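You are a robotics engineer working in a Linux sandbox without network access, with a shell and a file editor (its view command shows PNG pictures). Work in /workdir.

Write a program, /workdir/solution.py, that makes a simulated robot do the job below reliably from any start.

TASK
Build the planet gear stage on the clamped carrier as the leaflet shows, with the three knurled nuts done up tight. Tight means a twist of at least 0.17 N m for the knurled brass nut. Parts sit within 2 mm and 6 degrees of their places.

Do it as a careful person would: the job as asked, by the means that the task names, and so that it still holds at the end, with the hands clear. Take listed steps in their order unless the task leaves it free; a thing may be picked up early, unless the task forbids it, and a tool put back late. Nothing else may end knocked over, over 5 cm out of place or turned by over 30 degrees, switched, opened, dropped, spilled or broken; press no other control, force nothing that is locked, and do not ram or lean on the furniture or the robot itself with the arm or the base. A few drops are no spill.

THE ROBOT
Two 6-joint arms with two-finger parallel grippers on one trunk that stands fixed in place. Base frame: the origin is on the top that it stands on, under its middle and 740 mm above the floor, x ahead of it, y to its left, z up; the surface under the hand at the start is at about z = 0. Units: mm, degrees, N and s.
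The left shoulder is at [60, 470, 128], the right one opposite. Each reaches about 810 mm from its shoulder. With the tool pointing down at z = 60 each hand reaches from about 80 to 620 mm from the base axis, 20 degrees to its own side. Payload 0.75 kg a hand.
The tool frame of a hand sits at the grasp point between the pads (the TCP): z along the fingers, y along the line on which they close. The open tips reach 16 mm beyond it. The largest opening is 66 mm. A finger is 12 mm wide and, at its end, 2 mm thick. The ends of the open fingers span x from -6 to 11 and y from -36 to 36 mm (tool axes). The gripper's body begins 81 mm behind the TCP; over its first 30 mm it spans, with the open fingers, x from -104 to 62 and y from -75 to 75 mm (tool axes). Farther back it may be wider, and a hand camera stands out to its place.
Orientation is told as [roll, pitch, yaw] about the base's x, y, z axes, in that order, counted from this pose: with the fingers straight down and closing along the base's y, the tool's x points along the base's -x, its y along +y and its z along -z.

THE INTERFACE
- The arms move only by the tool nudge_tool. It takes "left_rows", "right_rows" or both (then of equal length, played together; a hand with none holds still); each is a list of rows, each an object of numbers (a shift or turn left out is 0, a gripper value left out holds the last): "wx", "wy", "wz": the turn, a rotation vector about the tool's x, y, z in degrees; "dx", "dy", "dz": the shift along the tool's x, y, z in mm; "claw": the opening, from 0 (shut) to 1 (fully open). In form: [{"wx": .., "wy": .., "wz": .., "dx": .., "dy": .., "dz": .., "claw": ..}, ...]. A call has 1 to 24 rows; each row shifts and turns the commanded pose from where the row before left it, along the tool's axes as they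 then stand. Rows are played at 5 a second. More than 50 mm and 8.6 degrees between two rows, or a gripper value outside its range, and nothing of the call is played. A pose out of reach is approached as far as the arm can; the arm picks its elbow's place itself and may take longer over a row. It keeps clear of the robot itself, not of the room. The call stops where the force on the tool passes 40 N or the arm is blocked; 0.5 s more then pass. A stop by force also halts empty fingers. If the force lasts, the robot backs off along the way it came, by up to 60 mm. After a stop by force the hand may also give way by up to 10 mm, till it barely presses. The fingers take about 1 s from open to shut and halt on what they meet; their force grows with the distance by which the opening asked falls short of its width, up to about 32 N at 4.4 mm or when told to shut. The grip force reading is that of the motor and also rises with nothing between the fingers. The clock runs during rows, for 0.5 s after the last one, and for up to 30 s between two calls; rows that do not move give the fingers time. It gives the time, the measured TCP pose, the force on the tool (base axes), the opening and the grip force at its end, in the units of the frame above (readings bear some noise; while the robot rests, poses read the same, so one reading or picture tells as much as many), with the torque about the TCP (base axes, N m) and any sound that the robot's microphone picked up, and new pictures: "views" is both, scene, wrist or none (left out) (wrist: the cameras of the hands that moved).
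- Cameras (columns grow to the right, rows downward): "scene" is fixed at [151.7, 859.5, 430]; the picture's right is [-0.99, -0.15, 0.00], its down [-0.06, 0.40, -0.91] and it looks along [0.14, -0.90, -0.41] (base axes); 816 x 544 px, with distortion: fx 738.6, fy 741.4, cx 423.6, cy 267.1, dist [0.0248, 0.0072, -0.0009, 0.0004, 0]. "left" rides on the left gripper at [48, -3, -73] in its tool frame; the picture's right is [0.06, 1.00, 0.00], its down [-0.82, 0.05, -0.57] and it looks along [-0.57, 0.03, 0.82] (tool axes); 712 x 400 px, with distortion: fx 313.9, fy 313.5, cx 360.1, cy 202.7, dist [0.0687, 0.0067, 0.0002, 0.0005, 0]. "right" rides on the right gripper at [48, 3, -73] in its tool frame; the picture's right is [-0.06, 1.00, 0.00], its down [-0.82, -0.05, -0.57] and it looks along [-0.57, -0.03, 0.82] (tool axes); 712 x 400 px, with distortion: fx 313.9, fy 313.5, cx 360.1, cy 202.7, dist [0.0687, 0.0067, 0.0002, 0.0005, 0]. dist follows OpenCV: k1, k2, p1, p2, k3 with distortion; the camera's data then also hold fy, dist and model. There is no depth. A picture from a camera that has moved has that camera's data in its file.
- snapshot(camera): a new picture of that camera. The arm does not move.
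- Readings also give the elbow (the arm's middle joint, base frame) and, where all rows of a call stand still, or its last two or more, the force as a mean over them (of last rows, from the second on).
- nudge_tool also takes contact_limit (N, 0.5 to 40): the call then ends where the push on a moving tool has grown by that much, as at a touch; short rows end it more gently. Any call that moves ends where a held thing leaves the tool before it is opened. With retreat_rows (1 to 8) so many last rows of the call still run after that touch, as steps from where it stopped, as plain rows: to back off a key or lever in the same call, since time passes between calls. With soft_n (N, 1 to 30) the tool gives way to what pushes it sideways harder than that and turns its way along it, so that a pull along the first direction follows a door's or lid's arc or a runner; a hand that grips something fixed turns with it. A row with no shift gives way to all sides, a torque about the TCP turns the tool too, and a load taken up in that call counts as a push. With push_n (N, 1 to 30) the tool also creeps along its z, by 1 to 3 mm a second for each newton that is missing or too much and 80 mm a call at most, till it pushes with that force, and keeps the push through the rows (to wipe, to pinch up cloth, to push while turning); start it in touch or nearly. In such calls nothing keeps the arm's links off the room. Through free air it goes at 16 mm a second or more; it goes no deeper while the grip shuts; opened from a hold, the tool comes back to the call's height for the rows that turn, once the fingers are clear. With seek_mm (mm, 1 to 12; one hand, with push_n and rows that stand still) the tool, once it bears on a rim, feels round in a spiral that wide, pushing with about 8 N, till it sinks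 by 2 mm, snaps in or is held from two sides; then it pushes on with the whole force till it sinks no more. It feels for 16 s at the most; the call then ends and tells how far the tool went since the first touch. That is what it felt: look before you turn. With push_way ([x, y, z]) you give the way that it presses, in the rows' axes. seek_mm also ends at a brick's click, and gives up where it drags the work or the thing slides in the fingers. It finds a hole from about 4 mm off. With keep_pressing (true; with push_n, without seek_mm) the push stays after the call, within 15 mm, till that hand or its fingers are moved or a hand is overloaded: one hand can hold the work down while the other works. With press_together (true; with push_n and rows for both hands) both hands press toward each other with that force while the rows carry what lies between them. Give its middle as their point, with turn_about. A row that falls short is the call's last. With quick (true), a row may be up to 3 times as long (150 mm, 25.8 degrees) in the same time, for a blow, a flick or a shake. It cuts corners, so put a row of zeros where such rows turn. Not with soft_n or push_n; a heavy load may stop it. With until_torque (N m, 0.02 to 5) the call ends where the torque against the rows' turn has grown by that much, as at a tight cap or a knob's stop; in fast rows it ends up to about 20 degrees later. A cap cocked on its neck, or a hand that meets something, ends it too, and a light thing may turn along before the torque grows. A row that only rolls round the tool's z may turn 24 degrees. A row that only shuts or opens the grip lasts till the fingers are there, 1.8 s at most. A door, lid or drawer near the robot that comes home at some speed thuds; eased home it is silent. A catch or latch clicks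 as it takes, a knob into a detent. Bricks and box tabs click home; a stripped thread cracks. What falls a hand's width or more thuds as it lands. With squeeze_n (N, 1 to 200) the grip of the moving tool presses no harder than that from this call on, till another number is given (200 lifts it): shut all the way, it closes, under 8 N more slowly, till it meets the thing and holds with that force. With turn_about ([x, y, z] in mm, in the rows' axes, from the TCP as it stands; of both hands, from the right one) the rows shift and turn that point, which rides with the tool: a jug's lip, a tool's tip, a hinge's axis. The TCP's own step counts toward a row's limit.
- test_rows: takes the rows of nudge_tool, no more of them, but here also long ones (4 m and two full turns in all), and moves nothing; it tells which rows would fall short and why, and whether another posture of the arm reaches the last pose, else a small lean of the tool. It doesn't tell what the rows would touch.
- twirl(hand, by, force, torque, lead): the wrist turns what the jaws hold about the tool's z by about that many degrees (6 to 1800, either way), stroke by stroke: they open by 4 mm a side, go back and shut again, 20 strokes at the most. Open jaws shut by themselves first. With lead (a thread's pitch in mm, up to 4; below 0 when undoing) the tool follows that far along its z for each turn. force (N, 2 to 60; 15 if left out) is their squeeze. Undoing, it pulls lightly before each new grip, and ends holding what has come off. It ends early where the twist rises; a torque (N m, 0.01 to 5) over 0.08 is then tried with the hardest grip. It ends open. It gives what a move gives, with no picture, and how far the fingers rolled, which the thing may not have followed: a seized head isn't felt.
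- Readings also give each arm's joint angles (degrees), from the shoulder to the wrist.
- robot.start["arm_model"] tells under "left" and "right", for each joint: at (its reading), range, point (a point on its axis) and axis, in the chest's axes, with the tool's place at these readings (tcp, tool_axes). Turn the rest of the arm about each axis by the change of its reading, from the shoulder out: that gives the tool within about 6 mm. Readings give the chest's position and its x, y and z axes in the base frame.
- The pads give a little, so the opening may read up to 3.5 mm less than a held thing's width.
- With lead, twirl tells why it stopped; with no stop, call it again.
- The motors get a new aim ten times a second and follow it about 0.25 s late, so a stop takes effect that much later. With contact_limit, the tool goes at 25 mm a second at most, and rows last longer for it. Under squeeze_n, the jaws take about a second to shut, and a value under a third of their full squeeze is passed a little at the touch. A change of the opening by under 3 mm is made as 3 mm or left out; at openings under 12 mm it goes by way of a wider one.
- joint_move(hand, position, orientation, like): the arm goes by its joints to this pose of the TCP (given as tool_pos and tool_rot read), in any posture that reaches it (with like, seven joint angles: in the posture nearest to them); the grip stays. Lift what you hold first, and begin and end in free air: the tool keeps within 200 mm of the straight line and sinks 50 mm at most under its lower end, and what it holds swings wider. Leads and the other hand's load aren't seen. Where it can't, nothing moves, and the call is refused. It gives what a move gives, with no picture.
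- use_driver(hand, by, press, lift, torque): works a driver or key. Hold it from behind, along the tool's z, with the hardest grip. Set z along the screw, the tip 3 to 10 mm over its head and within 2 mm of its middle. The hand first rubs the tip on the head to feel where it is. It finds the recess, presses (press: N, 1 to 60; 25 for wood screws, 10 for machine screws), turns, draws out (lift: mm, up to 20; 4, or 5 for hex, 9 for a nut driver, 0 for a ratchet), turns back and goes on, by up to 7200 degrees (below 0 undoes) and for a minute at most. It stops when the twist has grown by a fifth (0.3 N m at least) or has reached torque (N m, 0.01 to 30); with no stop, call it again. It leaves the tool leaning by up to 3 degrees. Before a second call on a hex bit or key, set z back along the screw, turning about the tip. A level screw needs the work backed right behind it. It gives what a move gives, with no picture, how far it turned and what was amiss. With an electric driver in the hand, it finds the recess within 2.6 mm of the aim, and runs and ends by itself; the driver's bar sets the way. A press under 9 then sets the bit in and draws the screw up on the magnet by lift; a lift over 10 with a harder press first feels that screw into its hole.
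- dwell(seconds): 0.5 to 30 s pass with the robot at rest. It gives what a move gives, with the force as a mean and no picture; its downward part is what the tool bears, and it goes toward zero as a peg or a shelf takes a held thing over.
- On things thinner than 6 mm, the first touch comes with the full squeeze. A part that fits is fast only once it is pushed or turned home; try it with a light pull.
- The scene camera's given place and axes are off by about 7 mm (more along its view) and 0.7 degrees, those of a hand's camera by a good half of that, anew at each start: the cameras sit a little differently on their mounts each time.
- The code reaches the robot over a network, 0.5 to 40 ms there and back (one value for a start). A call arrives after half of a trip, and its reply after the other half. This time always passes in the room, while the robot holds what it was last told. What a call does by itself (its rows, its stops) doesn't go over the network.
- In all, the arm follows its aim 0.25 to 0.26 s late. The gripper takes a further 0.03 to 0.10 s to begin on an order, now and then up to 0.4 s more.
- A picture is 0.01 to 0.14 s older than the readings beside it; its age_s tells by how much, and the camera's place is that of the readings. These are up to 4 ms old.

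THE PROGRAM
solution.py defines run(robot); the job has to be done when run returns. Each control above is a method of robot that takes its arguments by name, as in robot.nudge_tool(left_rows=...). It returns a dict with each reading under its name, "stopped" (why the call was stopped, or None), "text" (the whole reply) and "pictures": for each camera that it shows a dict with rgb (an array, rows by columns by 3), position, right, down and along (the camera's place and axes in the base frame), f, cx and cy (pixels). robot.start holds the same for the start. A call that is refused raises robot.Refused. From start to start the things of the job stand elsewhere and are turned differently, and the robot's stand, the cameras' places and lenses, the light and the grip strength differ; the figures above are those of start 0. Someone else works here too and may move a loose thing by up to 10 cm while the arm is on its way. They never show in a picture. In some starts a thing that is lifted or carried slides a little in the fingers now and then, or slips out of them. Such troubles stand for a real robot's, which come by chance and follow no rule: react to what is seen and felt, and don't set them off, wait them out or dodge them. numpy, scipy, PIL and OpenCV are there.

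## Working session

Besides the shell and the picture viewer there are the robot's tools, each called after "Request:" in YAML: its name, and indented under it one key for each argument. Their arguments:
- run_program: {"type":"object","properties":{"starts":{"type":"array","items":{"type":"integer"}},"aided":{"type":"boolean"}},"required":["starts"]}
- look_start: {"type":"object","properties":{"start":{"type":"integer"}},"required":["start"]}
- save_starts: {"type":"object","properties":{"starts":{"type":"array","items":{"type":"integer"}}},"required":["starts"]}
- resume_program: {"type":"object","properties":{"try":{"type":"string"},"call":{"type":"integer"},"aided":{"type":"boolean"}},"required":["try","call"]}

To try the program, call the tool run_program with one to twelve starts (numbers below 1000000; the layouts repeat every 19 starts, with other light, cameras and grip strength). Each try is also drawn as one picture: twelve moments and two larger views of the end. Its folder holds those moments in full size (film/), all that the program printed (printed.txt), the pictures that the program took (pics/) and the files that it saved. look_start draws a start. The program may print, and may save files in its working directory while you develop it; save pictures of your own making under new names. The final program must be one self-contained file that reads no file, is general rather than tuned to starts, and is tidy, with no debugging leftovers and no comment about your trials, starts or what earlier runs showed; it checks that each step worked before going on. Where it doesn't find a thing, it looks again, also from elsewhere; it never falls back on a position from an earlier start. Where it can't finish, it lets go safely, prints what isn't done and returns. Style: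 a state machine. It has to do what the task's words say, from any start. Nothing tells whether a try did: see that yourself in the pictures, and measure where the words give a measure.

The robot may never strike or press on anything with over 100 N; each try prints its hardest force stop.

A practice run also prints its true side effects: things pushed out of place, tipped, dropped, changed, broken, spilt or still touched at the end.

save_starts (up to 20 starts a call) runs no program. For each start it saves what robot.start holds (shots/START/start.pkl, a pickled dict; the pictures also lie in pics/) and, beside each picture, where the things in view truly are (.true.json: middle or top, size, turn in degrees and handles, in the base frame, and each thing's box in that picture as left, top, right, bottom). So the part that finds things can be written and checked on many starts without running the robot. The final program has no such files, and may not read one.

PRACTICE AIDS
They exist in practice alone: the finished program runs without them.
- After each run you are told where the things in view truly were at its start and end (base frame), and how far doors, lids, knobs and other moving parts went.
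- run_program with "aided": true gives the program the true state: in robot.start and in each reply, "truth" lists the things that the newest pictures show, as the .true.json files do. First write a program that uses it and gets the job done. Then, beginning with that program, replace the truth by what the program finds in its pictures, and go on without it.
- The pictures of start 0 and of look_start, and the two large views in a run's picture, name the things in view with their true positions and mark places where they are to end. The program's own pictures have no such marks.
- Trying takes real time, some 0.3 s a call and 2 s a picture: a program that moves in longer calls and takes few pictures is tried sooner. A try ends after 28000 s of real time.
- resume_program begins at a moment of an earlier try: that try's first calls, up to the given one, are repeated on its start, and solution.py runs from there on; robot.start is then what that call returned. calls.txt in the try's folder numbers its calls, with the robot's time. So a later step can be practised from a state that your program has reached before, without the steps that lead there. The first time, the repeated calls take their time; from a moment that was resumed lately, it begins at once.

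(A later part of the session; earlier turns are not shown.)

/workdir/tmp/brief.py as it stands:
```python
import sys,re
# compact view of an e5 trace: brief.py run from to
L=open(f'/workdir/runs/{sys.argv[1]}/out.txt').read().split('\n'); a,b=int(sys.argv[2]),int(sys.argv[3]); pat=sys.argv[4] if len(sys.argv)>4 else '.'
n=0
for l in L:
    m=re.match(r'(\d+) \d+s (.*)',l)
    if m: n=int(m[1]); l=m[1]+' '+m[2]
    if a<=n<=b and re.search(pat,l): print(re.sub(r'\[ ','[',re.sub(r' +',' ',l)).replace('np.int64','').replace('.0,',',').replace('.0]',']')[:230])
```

```bash
cd /workdir; for r in 97 106; do python tmp/brief.py 014_start$r 0 999 'SETBACK|STOP|PLAN|STROKES' | cut -c1-130 | grep -v "torque grew"; echo; done; ls runs/014_start97
```

```text
28 PLAN pin left cost 0.0 at [391.4 250.6] tilt 0 score 2.90 lean 0 
41 PLAN pin left cost 0.3 at [243.9 142.8] tilt 0 score 2.82 lean 0 
54 PLAN pin right cost 4.1 at [165.1 -14.1] tilt 0 score 1.62 lean 4 
68 PLAN bush left cost 0.9 at [130.1 249.3] tilt 0 score 1.13 lean 0 
84 PLAN bush left cost 7.9 at [98.2 8.1] tilt 0 score 3.45 lean 28 -> [184. 144.] tilt 0 lean 28
94 SETBACK 1 it could not be brought within easy reach at [188.2 144.8 57. ]
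94 PLAN bush left cost 0.4 at [183.4 145. ] tilt 0 score 1.00 lean 0 
126 PLAN bush left cost 18.6 at [-41.1 177.7] tilt 0 score 0.42 lean 60 -> [248. 304.] tilt 0 lean 60
129 SETBACK 1 it was not where it had been seen at [-26.4 173.7 39.6]
131 PLAN bush left cost 7.4 at [12.9 202.2] tilt 0 score 0.44 lean 40 -> [184. 240.] tilt 0 lean 40
142 SETBACK 2 it could not be brought within easy reach at [190.2 244.7 58.1]
142 PLAN bush left cost 0.6 at [182.8 239.6] tilt 0 score 1.00 lean 0 
171 PLAN planet left cost 0.7 at [365.9 111.1] tilt 0 score 7.67 lean 0 
185 PLAN planet right cost 0.7 at [330.4 -37.7] tilt 0 score 5.39 lean 0 
201 PLAN planet left cost 7.2 at [45.2 138.2] tilt 0 score 3.89 lean 36 -> [152. 240.] tilt 0 lean 36
213 SETBACK 1 it could not be brought within easy reach at [154.8 232.7 56.6]
213 PLAN planet left cost 0.5 at [151.7 240.3] tilt 0 score 1.00 lean 0 
228 PLAN ring right cost 1.7 at [79.6 -263.1] tilt 0 score 0.62 lean 0 
242 PLAN sun right cost 0.0 at [241.1 -331.8] tilt 0 score 1.24 lean 0 
258 PLAN plate right cost 0.3 at [458.9 -309.3] tilt 0 score 2.40 lean 0 
273 PLAN bearing right cost 2.2 at [389.5 -67.4] tilt 0 score 1.71 lean 0 
287 PLAN nut right cost 0.3 at [350. -166.5] tilt 0 score 3.93 lean 0 
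299 STROKES right 1.51 330.00 0.00
340 PLAN nut right cost 0.4 at [276.3 -162.4] tilt 0 score 3.80 lean 0 
354 STROKES right 1.70 320.00 0.00
411 PLAN nut right cost 0.3 at [264.8 -205.8] tilt 0 score 3.14 lean 0 
425 STROKES right 1.56 320.00 0.00

30 PLAN pin left cost 1.4 at [278.3 84.4] tilt 0 score 2.49 lean 4 
44 PLAN pin left cost 0.0 at [360.9 375. ] tilt 0 score 1.52 lean 0 
57 PLAN pin left cost 2.4 at [531.1 186.2] tilt 0 score 2.19 lean 8 
73 PLAN bush left cost 1.0 at [498.8 143.8] tilt 0 score 4.05 lean 4 
88 PLAN bush left cost 6.1 at [565.8 209.4] tilt 0 score 2.01 lean 20 
114 PLAN bush left cost 7.6 at [567.8 35.9] tilt 0 score 3.53 lean 40 -> [504. 144.] tilt 0 lean 40
124 SETBACK 1 it could not be brought within easy reach at [504.7 147.4 61.8]
124 PLAN bush left cost 0.7 at [504.2 143.6] tilt 0 score 1.00 lean 0 
140 PLAN planet left cost 0.8 at [403. 197.4] tilt 0 score 5.86 lean 4 
153 PLAN planet left cost 0.0 at [360.7 456.5] tilt 0 score 3.52 lean 0 
167 PLAN planet left cost 0.6 at [520.8 376.5] tilt 0 score 3.30 lean 0 
181 PLAN ring right cost 1.5 at [195.6 -322.5] tilt 0 score 1.86 lean 0 
198 PLAN sun right cost 2.3 at [482.5 -318. ] tilt 0 score 2.06 lean 12 
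217 PLAN plate right cost 2.5 at [377.2 -147.1] tilt 0 score 3.76 lean 8 
231 PLAN bearing left cost 0.4 at [246.6 -33.4] tilt 0 score 4.13 lean 0 
248 PLAN nut left cost 3.2 at [155.9 -18.6] tilt 0 score 2.68 lean 12 
261 STROKES left 1.56 320.00 0.00
323 PLAN nut right cost 2.1 at [437.6 -232.9] tilt 0 score 3.41 lean 8 
337 STROKES left 2.06 320.00 0.00
408 PLAN nut right cost 5.5 at [547.8 -77.1] tilt 0 score 5.13 lean 16 
422 STROKES right 4.61 160.00 12.00
434 STOP stopped in row 17 (right hand): the force on the tool passed its limit at 40 N (the readings are from after th []
436 STOP stopped in row 4 (right hand): the force on the tool passed its limit at 40 N (the readings are from after the []
436 SETBACK 1 the right arm was stopped on its way down at [418. 4.1 74.2]
439 STROKES right 4.61 160.00 12.00
450 STOP stopped in row 15 (right hand): the force on the tool passed its limit at 40 N (the readings are from after th []
452 STOP stopped in row 4 (right hand): the force on the tool passed its limit at 40 N (the readings are from after the []
452 SETBACK 2 the right arm was stopped on its way down at [417.5 0.5 71.8]
455 STROKES left 5.03 150.00 8.00
529 SETBACK 3 the left hand cannot reach [401. -3. 78.] at [401. -3.4 78.1]
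532 STROKES left 4.75 140.00 8.00

calls.txt
ck_100.pkl
ck_109.pkl
ck_114.pkl
ck_119.pkl
ck_125.pkl
ck_126.pkl
ck_131.pkl
ck_137.pkl
ck_142.pkl
ck_148.pkl
ck_158.pkl
ck_164.pkl
ck_170.pkl
ck_171.pkl
ck_177.pkl
ck_184.pkl
ck_185.pkl
ck_192.pkl
ck_200.pkl
ck_201.pkl
ck_208.pkl
ck_213.pkl
ck_219.pkl
ck_227.pkl
ck_228.pkl
ck_234.pkl
ck_241.pkl
ck_242.pkl
ck_247.pkl
ck_257.pkl
ck_258.pkl
ck_264.pkl
ck_272.pkl
ck_273.pkl
ck_278.pkl
ck_28.pkl
ck_286.pkl
ck_287.pkl
ck_292.pkl
ck_299.pkl
ck_33.pkl
ck_339.pkl
ck_340.pkl
ck_347.pkl
ck_354.pkl
ck_40.pkl
ck_41.pkl
ck_410.pkl
ck_411.pkl
ck_417.pkl
ck_425.pkl
ck_46.pkl
ck_494.pkl
ck_495.pkl
ck_53.pkl
ck_54.pkl
ck_60.pkl
ck_67.pkl
ck_68.pkl
ck_75.pkl
ck_83.pkl
ck_84.pkl
ck_89.pkl
ck_94.pkl
film
film.png
log.pkl
out.txt
ov
pics
printed.txt
solution.py
vw
```

```bash
cd /workdir; ls; wc -l src/* dev/*; cat mk.sh
```

```text
dev
mk.sh
old
pics
runs
shots
solution.py
src
start0
tmp
    10 src/00_head.py
    99 src/10_geometry.py
   287 src/20_edges.py
    61 src/30_fingers.py
   153 src/40_shapes.py
   132 src/45_spotting.py
   146 src/50_kinematics.py
   259 src/60_arm.py
   159 src/65_table.py
   176 src/70_plan.py
   523 src/80_job.py
   100 dev/base.py
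    27 dev/e1.py
    40 dev/e2.py
    29 dev/e3.py
   109 dev/e4.py
   176 dev/e5.py
    36 dev/e6.py
    46 dev/e7.py
    68 dev/e8.py
    64 dev/hooks.py
    52 dev/rec.py
     1 dev/resume.txt
  2753 total
#!/bin/sh
# usage: mk.sh devfile...  (dev build) 
cd /workdir && cat src/[0-9]*.py "$@" > solution.py && python -c "import ast;ast.parse(open('solution.py').read())"
```

```bash
cd /workdir; cat src/80_job*
```

```text
# ---------------------------------------------------------------- the job

class State(Enum):
    LOCATE = auto()     # find the carrier
    CALIBRATE = auto()  # show it to both hands' cameras
    SEARCH = auto()     # look over the table
    CHOOSE = auto()     # pick a part for the next slot, and a way to take it
    APPROACH = auto()   # bring the hand over the part and make sure of it
    GRASP = auto()
    CARRY = auto()
    SET_DOWN = auto()   # leave the part where, or as, it is better to take
    INSERT = auto()     # feel for the hole, pin or stud
    LOWER = auto()      # bring the part down to its seat and let go
    START_NUT = auto()
    TIGHTEN = auto()
    CHECK = auto()      # see that the part sits
    PRESS = auto()
    LOST = auto()       # the part has left the fingers
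    BACK_OFF = auto()   # a move was stopped
    END = auto()


class Job:
    """The state machine; each state is the method of its name, which returns the next state."""

    SCATTER = [0.4, 0.4, 0.4, 0.12, 0.12, 0.08]     # of the carrier's seen pose, beyond what the calibration explains
    TIGHT = 0.28            # N m, as read: the twist asked for, and what the wrist's friction may add
    PATIENCE = 14           # setbacks for one slot

    def __init__(self, robot):
        self.calibration = Calibration()
        self.arms = [Arm(robot, hand, self.calibration) for hand in HANDS]
        self.table = Table(self.calibration)
        self.survey = Survey(self.arms)
        self.planner = Planner(self.arms, self.table)
        self.state, self.resume = State.LOCATE, State.LOCATE
        self.todo, self.built = leaflet(), CARRIER
        self.arm = None         # the one at work
        self.move = None
        self.held = None        # the pose of the part in the fingers, in the tool's axes
        self.seen = None        # the pose in which the part was last seen on the carrier
        self.setbacks = self.searches = self.presses = 0
        self.tight = False
        self.trouble = None

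    def run(self):
        while self.state is not State.END:
            self.step()
        self.end()

    def step(self):
        try:
            self.state = getattr(self, self.state.name.lower())()
        except Slipped:
            self.state = self.setback(State.LOST, 'it slipped from the fingers')
        except Blocked as blocked:
            if self.state is not State.BACK_OFF:
                self.resume = self.state
            self.state = self.setback(State.BACK_OFF, str(blocked))

    def setback(self, state, trouble):
        self.setbacks, self.trouble = self.setbacks + 1, trouble
        return state if self.setbacks < self.PATIENCE else State.END

    # ---- where things are

    @property
    def slot(self):
        return self.todo[0]

    @property
    def carrier(self):
        return self.calibration.carrier

    def standing(self, part):
        return shifted(part.frame, self.calibration.table * UP)

    @property
    def grasp_pose(self):
        return self.standing(self.move.part) @ self.move.hold

    def slot_pose(self, height):
        return self.slot.frame(self.carrier, height, self.move.turn)

    def aim(self, height):
        """The tool's pose that puts the foot of the held part at a height in its slot."""
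        return self.slot_pose(height) @ inverse(self.held)

    @property
    def height(self):
        return (self.arm.tool @ self.held)[2, 3] - self.calibration.table

    @property
    def offset(self):
        return norm((self.arm.tool @ self.held)[:2, 3] - self.slot_pose(0)[:2, 3])

    # ---- looking

    def see_carrier(self, view, shape=None):
        cover = [] if self.held is None else [(self.slot.kind.shape, self.arm.tool @ self.held)]
        return self.arm.sight(view, shape or self.built, self.carrier, True, self.SCATTER, 0.3, cover).score >= 0.3

    def see_part(self, view):
        """Finds the part that is to be taken anew; tells whether it is there."""
        part = self.move.part
        scatter = [0.3, 0.3, 0.8, 1, 1, 8 if part.lying else 3 if part.period else 0.1]
        fit = self.arm.sight(view, part.shape, shifted(part.middle, self.calibration.table * UP), False, scatter, 0.25)
        if fit.score >= 0.25:
            part.place = self.calibration.watched[:2, 3]
            part.face(fit.pose)
        return fit.score >= 0.25

    def see_held(self, view):
        """Finds how the part sits in the fingers, also if it has slid."""
        part, tool = self.move.part, self.arm.tool
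        pinch = pose(None, apply(inverse(self.held), [3, 0, TIP - part.kind.hold / 2]))
        shape = part.shape.moved(*(UP * part.kind.height / 2 - pinch[:3, 3]))
        axes = np.kron(np.eye(2), tool[:3, :3])
        roll = 5 if part.kind is RING else 1.5
        near, far = (view.find(shape, tool @ self.held @ pinch, axes @ np.diag(np.square(spread)) @ axes.T)
                     for spread in ([1, 0.5, 1, roll / 2, 2, 1.5], [3, 0.7, 4.5, roll, 10, 4]))
        fit = far if far.score > near.score + 0.08 else near
        if fit.score > 0.3:
            self.held = inverse(tool) @ fit.pose @ inverse(pinch)

    def see_work(self):
        view = self.arm.view()
        self.see_carrier(view)
        self.see_held(view)

    def see_placed(self, view, height, leeway):
        """The fit of the part that was let go at about this height in its slot."""
        spread = np.diag(np.square([1.0, 1, leeway, 2, 2, 2]))
        return view.find(self.slot.kind.shape, self.slot_pose(height), spread, [(self.built, self.carrier)])

    # ---- moving

    def use(self, arm):
        """Puts an arm to work, after the other has made room."""
        for other in self.arms:
            if other is not arm and self.arm is not arm:
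                self.arm = other
                self.travel(outlook(other, 0, 230, 0), opening=FULL_OPENING)
        self.arm = arm

    def hand_points(self):
        points = np.vstack([BODY, finger_points(self.arm.opening)])
        if self.held is not None:
            points = np.vstack([points, apply(self.held, self.slot.kind.hoops).reshape(-1, 3)[::3]])
        return points

    def too_low(self, tool):
        """By how much the hand or its load would hang under the height of travel."""
        return CLEAR - apply(tool, self.hand_points())[:, 2].min()

    def travel(self, target, opening=None, look=False):
        """Goes to a pose at the height of travel, and round whatever stands higher."""
        arm = self.arm
        if self.too_low(arm.tool) > 15:
            arm.rise(self.too_low(arm.tool))
        if not arm.anchored:
            arm.anchor()
        descends = self.too_low(target) > 15
        over = arm.within_reach(shifted(target, UP * self.too_low(target) * descends))
        inward = self.planner.inward(arm, over, self.hand_points())
        arm.go(over, inward=inward, opening=opening, look=look and not descends)
        if descends:
            arm.go(arm.within_reach(target), pace=20, look=look)

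    def home_in(self, target, aside, below, above):
        """Dips to a pose, which target() gives, until the tool is near enough; tells whether it is."""
        for _ in range(5):
            miss = self.arm.tool[:3, 3] - target()[:3, 3]
            if norm(miss[:2]) < aside and -below < miss[2] < above:
                return True
            self.arm.dip(target(), rise=10 * (miss[2] < 8))
            self.arm.learn_lag(target())
        return norm(self.arm.tool[:3, 3] - target()[:3, 3]) < 2 * aside

    def let_go(self, opening):
        self.arm.grip(opening)
        self.held = None

    # ---- the states

    def locate(self):
        self.use(self.arms[1])
        self.survey.suspect(0.05, np.array([290.0, 0.0]), 110)
        while not self.survey.done:
            arm, tool = self.survey.next_view(self.arm)
            self.use(arm)
            self.travel(tool, opening=FULL_OPENING, look=True)
            arm.find_mount()
            frame = locate_carrier(arm.view())
            if frame is not None:
                self.calibration.state[Calibration.CARRIER] = (*frame[:2, 3], 0, yaw_of(frame))
                if self.see_carrier(arm.view()):
                    return State.CALIBRATE
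        self.trouble = 'the carrier was not found'
        return State.END

    def calibrate(self):
        for arm in sorted(self.arms, key=lambda arm: arm is not self.arm):
            self.use(arm)
            for back, height in ((130, 200), (50, 120)):
                out = unit((self.carrier[:3, 3] - arm.chain.shoulder) * (1, 1, 0))
                tool = pose(rot([0, 0, bearing_of(out)]) @ TOOL_DOWN, self.carrier[:3, 3] - back * out + height * UP)
                tools = np.array([shifted(tool, (ahead, 0, 0)) for ahead in range(0, 100, 5)])
                self.travel(tools[np.argmax(arm.margins(tools)[:, 0] > 2)], opening=FULL_OPENING, look=True)
                if back > 100:
                    arm.find_mount()
                view = arm.view()
                self.see_carrier(view)
                self.table.take_in(view)
        self.survey.suspect(1.0)
        return State.SEARCH

    def lacks(self, kind):
        return len(self.table.credible(kind)) < sum(slot.kind is kind for slot in self.todo)

    def search(self):
        """The first search covers the whole table; later ones end when the part is found."""
        while not self.survey.done and (not self.searches or self.lacks(self.slot.kind)):
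            arm, tool = self.survey.next_view(self.arm)
            self.use(arm)
            self.travel(tool, opening=FULL_OPENING, look=True)
            self.table.take_in(arm.view())
        self.searches += 1
        return State.CHOOSE

    def choose(self):
        if not self.todo:
            return State.END
        kind = self.slot.kind
        parts = self.table.credible(kind)[:sum(slot.kind is kind for slot in self.todo)]
        parts = [part for part in parts if part.score > min(0.3, parts[0].score / 2)]
        self.move = self.planner.fetch(self.slot, self.built, parts, self.arm)
        if np.isfinite(self.move.cost):
            return State.APPROACH
        self.setbacks += 3
        self.table.toppled.add(kind)
        self.table.parts = [part for part in self.table.parts if part not in parts]
        self.survey.suspect(1.0)
        return self.setback(State.SEARCH, 'it lies out of reach' if parts else 'it was not found')

    def approach(self):
        move, part = self.move, self.move.part
        self.use(move.arm)
        self.travel(self.grasp_pose @ pose(None, [0, 0, -110]), opening=FULL_OPENING, look=True)
        view = self.arm.view()
        rivals = [other.score for other in self.table.take_in(view)
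                  if overlap(other, part) and (other.kind, other.tilt) != (part.kind, part.tilt)]
        settle(view, part, 8)
        if part.score < max(0.3, max(rivals, default=0) - 0.15):
            return self.missing()
        self.calibration.watch(part.place, 5)
        self.see_part(view)
        over = apply(part.frame, part.kind.hoops)[..., 2].max() - apply(self.grasp_pose, [3, 0, TIP])[2] + 10
        self.arm.go(shifted(self.grasp_pose, over * UP), pace=25, opening=part.span + 24, look=True)
        return State.GRASP if self.see_part(self.arm.view()) else self.missing()

    def missing(self):
        """The part is not where it was seen."""
        part = self.move.part
        self.table.parts = [other for other in self.table.parts
                            if not (overlap(other, part) and (other.kind, other.tilt) == (part.kind, part.tilt))]
        self.survey.suspect(0.3, part.place)
        return self.setback(State.SEARCH, 'it was not where it had been seen')

    def grasp(self):
        arm, part, hold = self.arm, self.move.part, self.move.hold
        arm.dip(self.grasp_pose, look=True)
        self.see_part(arm.view())
        arm.learn_lag(self.grasp_pose)
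        self.home_in(lambda: self.grasp_pose, 2.0, 2.5, 1.5)
        arm.grip(0, squeeze_n=200)
        least = Arm.EMPTY if part.tilt else part.kind.width - 4
        if not least < arm.opening < part.span + 3:
            self.let_go(part.span + 16)
            self.planner.shunned.append((arm, arm.tool))
            return self.setback(State.CHOOSE, 'the fingers did not close on it')
        arm.laden = True
        self.table.forget(part)
        self.held = inverse(arm.tool) @ self.standing(part)
        self.held[1, 3] -= apply(self.held @ hold, [3, 0, TIP - 3])[1]
        arm.rise(max(self.too_low(arm.tool), 30), look=True)
        self.see_held(arm.view())
        return State.SET_DOWN if self.move.rest else State.CARRY

    def set_down(self):
        arm, rest = self.arm, self.move.rest

        def target():
            return self.standing(rest) @ inverse(self.held)

        self.travel(shifted(target(), 25 * UP), look=True)
        self.see_held(arm.view())
        for attempt in range(4):
            arm.dip(shifted(target(), -UP * (1 + attempt)), rise=10 * (attempt > 0))
            if arm.tool[2, 3] < target()[2, 3] + 1.5:
                break
        place = (arm.tool @ self.held @ pose(None, UP * rest.kind.height / 2))[:2, 3]
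        self.let_go(arm.opening + 18)
        arm.rise(40, pace=15)
        self.table.toppled.add(rest.kind)
        self.table.parts.append(replace(rest, tilt=rest.tilt * (rest.tilt > 45), place=place, score=1.0))
        return self.setback(State.CHOOSE, 'it could not be brought within easy reach')

    def carry(self):
        self.travel(self.aim(CLEAR), look=True)
        self.see_work()
        self.arm.go(self.arm.within_reach(self.aim(self.slot.clear)), pace=15, look=True)
        self.see_work()
        return State.INSERT

    @property
    def entered(self):
        return self.height < self.slot.entry - (2.0 if self.slot.kind is NUT else 2.5) and self.offset < 3.5

    def insert(self):
        """Dips the part at its hole; where it lands on the rim, small rounds shake it in."""
        arm, entry = self.arm, self.slot.entry
        arm.dip(self.aim(entry + 4), rise=12, look=True)
        self.see_work()
        arm.learn_lag(self.aim(entry + 4))
        for attempt in range(8):
            arm.dip(self.aim(entry - 5), rise=15 * (attempt > 0))
            arm.learn_lag(self.aim(self.height))
            lag = arm.lag
            for turn in range(3):
                if self.entered or self.offset > (2.6 if self.slot.kind is RING else 1.6):
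                    break
                self.wiggle(self.height - 6 - turn, 1.5 + turn / 2, turn > 0)
                arm.learn_lag(self.aim(self.height), 1)
            if self.entered:
                return State.START_NUT if self.slot.kind is NUT else State.LOWER
            arm.lag = lag
            if attempt % 2:
                arm.rise(8, pace=8, look=True)
                self.see_work()
        return self.start_over('it did not go in')

    def wiggle(self, height, circle, twists):
        """Pushes the held part down in a small round; a gear or the plate may also be turned to and fro."""
        twist = {PLANET: 8, RING: 5, SUN: 14, PLATE: 3}.get(self.slot.kind, 0) * twists
        self.arm.dip(self.aim(height), circle=circle, twist=twist, about=self.slot_pose(height)[:3, 3])

    def start_over(self, trouble):
        """Takes the held part back to the table, to be taken in another way."""
        self.planner.shunned.append((self.arm, self.arm.tool))
        self.arm.rise(max(self.too_low(self.arm.tool), 10), pace=12)
        return self.setback(State.SET_DOWN if self.plan_rest() else State.END, trouble)

    def plan_rest(self):
        """Finds a place on the table for the held part."""
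        way = Move(0.0, self.arm, replace(self.move.part, place=self.arm.tool[:2, 3]), inverse(self.held))
        self.move = replace(self.move, rest=self.planner.shift([way], {arm: 0.0 for arm in self.arms}).rest)
        return self.move.rest is not None

    def lower(self):
        arm, slot, stuck = self.arm, self.slot, 0
        while self.height > slot.loose + 1.2 and stuck < 5:
            before = self.height
            self.wiggle(max(before - 7 - stuck, slot.loose - 1 - 2 * stuck), (1.2 + 0.4 * stuck) * (stuck > 0), stuck > 1)
            arm.learn_lag(self.aim(self.height), 0.5)
            stuck = stuck + 1 if before - self.height < 1 else 0
        if self.height > slot.loose + 5 and slot.kind is not BEARING:
            arm.rise(max(self.too_low(arm.tool), 10), pace=8)
            return self.setback(State.CARRY, 'it jammed on its way down')
        arm.dip(self.aim(self.height))
        self.let_go(slot.kind.width + 6)
        return State.CHECK

    def turn_nut(self):
        """One stroke with the nut in the fingers; tells whether it has come tight."""
        arm, slot = self.arm, self.slot
        stud = self.slot_pose(0)[:3, 3]
        room = arm.room_to_swing(stud, -1)
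        near_seat = self.seen[2, 3] - self.calibration.table < slot.seat + 2.5
        if arm.swing(-room, stud, 6 if near_seat else 23, until_torque=0.12):
            return False
        for step in range(20):
            if arm.room_to_swing(stud, -1) < 3 or step > 7 and arm.twist < 0.12:
                break
            arm.swing(-3, stud, 3)
            arm.nudge([{}] * 3)
            if arm.twist > self.TIGHT:
                return True
        return False

    def start_nut(self):
        """Turns the nut onto its thread before the fingers first let go of it."""
        self.arm.dip(self.aim(self.height - 3))
        self.seen = self.slot_pose(self.height)
        self.turn_nut()
        if not self.entered:
            return self.setback(State.CARRY, 'it did not take the thread')
        self.let_go(NUT.width + 10)
        return State.TIGHTEN

    def tighten(self):
        move = self.planner.strokes(self.slot, self.built, self.arm)
        if not np.isfinite(move.cost):
            self.trouble = 'no hand can turn it'
            return State.END
        same_way = move.arm is self.arm and abs(lean_of(move.hold) - lean_of(self.move.hold)) < 1
        self.move = move = replace(move, part=self.move.part)
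        stud = self.slot_pose(0)[:3, 3]

        def target():
            return self.slot_pose(self.seen[2, 3] - self.calibration.table) @ move.hold

        for _ in range(int(4000 / move.span) + 4):
            if same_way and lean_of(self.arm.tool) < 3 or same_way and _:
                self.arm.swing(self.arm.room_to_swing(stud, 1) - 6, stud, 23, look=True)
            else:
                self.use(move.arm)
                self.travel(shifted(target(), 22 * UP), opening=NUT.width + 10, look=True)
            same_way = True
            view = self.arm.view()
            self.see_carrier(view)
            fit = self.see_placed(view, self.seen[2, 3] - self.calibration.table, 1.5)
            if fit.score < 0.3:
                return self.setback(State.CHECK, 'it was not seen on its stud')
            self.seen = fit.pose
            self.home_in(target, 1.8, 1.5, 2.0)
            self.arm.grip(0, squeeze_n=200)
            self.tight = self.arm.opening > NUT.width - 4 and self.turn_nut()
            self.arm.grip(NUT.width + 10)
            if self.tight:
                return State.CHECK
        return self.setback(State.CHECK, 'it did not come tight')

    def check(self):
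        """Looks at the part in its slot, if need be from several sides."""
        arm, slot = self.arm, self.slot
        arm.rise(max(CLEAR - apply(arm.tool, [3, 0, TIP])[2], 10), pace=15, look=True)
        for side in (-1, 1, None):
            view = arm.view()
            self.see_carrier(view)
            fit = max((self.see_placed(view, slot.seat + by, 3) for by in (0, 5)), key=lambda fit: fit.score)
            miss = step_between(self.slot_pose(slot.seat), fit.pose)
            if fit.score > 0.4 and norm(miss[:2]) < 3:
                break
            if side is None:
                return self.setback(State.LOST, 'it was not seen in its place')
            self.look_from(side)
        self.seen = fit.pose
        if slot.kind is NUT and not self.tight:
            return State.TIGHTEN
        if miss[2] > 3 and slot.kind is not NUT and self.presses < 3:
            return State.PRESS
        if miss[2] > 3:
            self.trouble = 'it stands too high'
            return State.END
        self.built = self.built + slot.kind.shape.moved(*slot.place, slot.seat, self.move.turn)
        self.todo, self.planner.shunned = self.todo[1:], []
        self.setbacks, self.presses, self.tight, self.trouble = 0, 0, False, None
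        return State.CHOOSE

    def look_from(self, side):
        """Looks at the slot from the left or the right of where the hand is."""
        place = self.slot_pose(0)[:3, 3]
        tools = np.array([spun(self.arm.tool, side * turn, place) for turn in range(70, -1, -10)])
        self.travel(tools[np.argmax(self.arm.margins(tools).min(-1) > 1.5)], opening=FULL_OPENING, look=True)

    def press(self):
        """Pushes the part home with the fingertips."""
        arm, kind = self.arm, self.slot.kind
        top = self.slot_pose(self.seen[2, 3] - self.calibration.table + kind.hold) @ self.move.hold
        self.presses += 1
        arm.go(arm.within_reach(shifted(top, 22 * UP)), pace=15, opening=kind.straddle)
        self.home_in(lambda: shifted(top, 7 * UP), 1.5, 3, 4)
        for depth in (3, 8 + 5 * self.presses):
            arm.dip(shifted(top, -depth * UP))
        return State.CHECK

    def lost(self):
        arm = self.arm
        arm.grip(0)
        if self.held is not None and arm.opening > Arm.EMPTY:
            arm.laden = True
            return State.SET_DOWN if self.move.rest else State.CARRY
        self.held = None
        self.table.toppled.add(self.slot.kind)
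        self.survey.suspect(0.3, arm.tool[:3, 3])
        return State.SEARCH

    def back_off(self):
        arm = self.arm
        self.planner.shunned.append((arm, arm.tool))
        if self.held is None and arm.opening < self.slot.kind.width + 4:
            arm.grip(self.slot.kind.width + 6)
        arm.rise(max(self.too_low(arm.tool), 15), pace=12)
        arm.anchor()
        if self.held is not None:
            return State.CARRY if self.setbacks % 2 and not self.move.rest or not self.plan_rest() else State.SET_DOWN
        if self.resume in (State.TIGHTEN, State.CHECK, State.PRESS, State.LOWER, State.START_NUT):
            return State.CHECK
        return self.resume if self.resume in (State.LOCATE, State.CALIBRATE, State.SEARCH) else State.CHOOSE

    def end(self):
        """Lets go of what is held, takes the hands clear, and says how far the job got."""
        for action in (self.put_away, lambda: self.use(None)):
            try:
                action()
            except (Blocked, Slipped):
                self.held = None
        if self.todo:
            names = ', '.join(slot.kind.name for slot in self.todo)
            print(f'Not done: {names}. Stopped at the {self.slot.kind.name}, as {self.trouble}.')
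        else:
            print('The stage is built and the three nuts are tight.')

    def put_away(self):
        trouble = self.trouble
        if self.held is not None and self.plan_rest():
            self.set_down()
        self.trouble = trouble


def run(robot):
    Job(robot).run()
```

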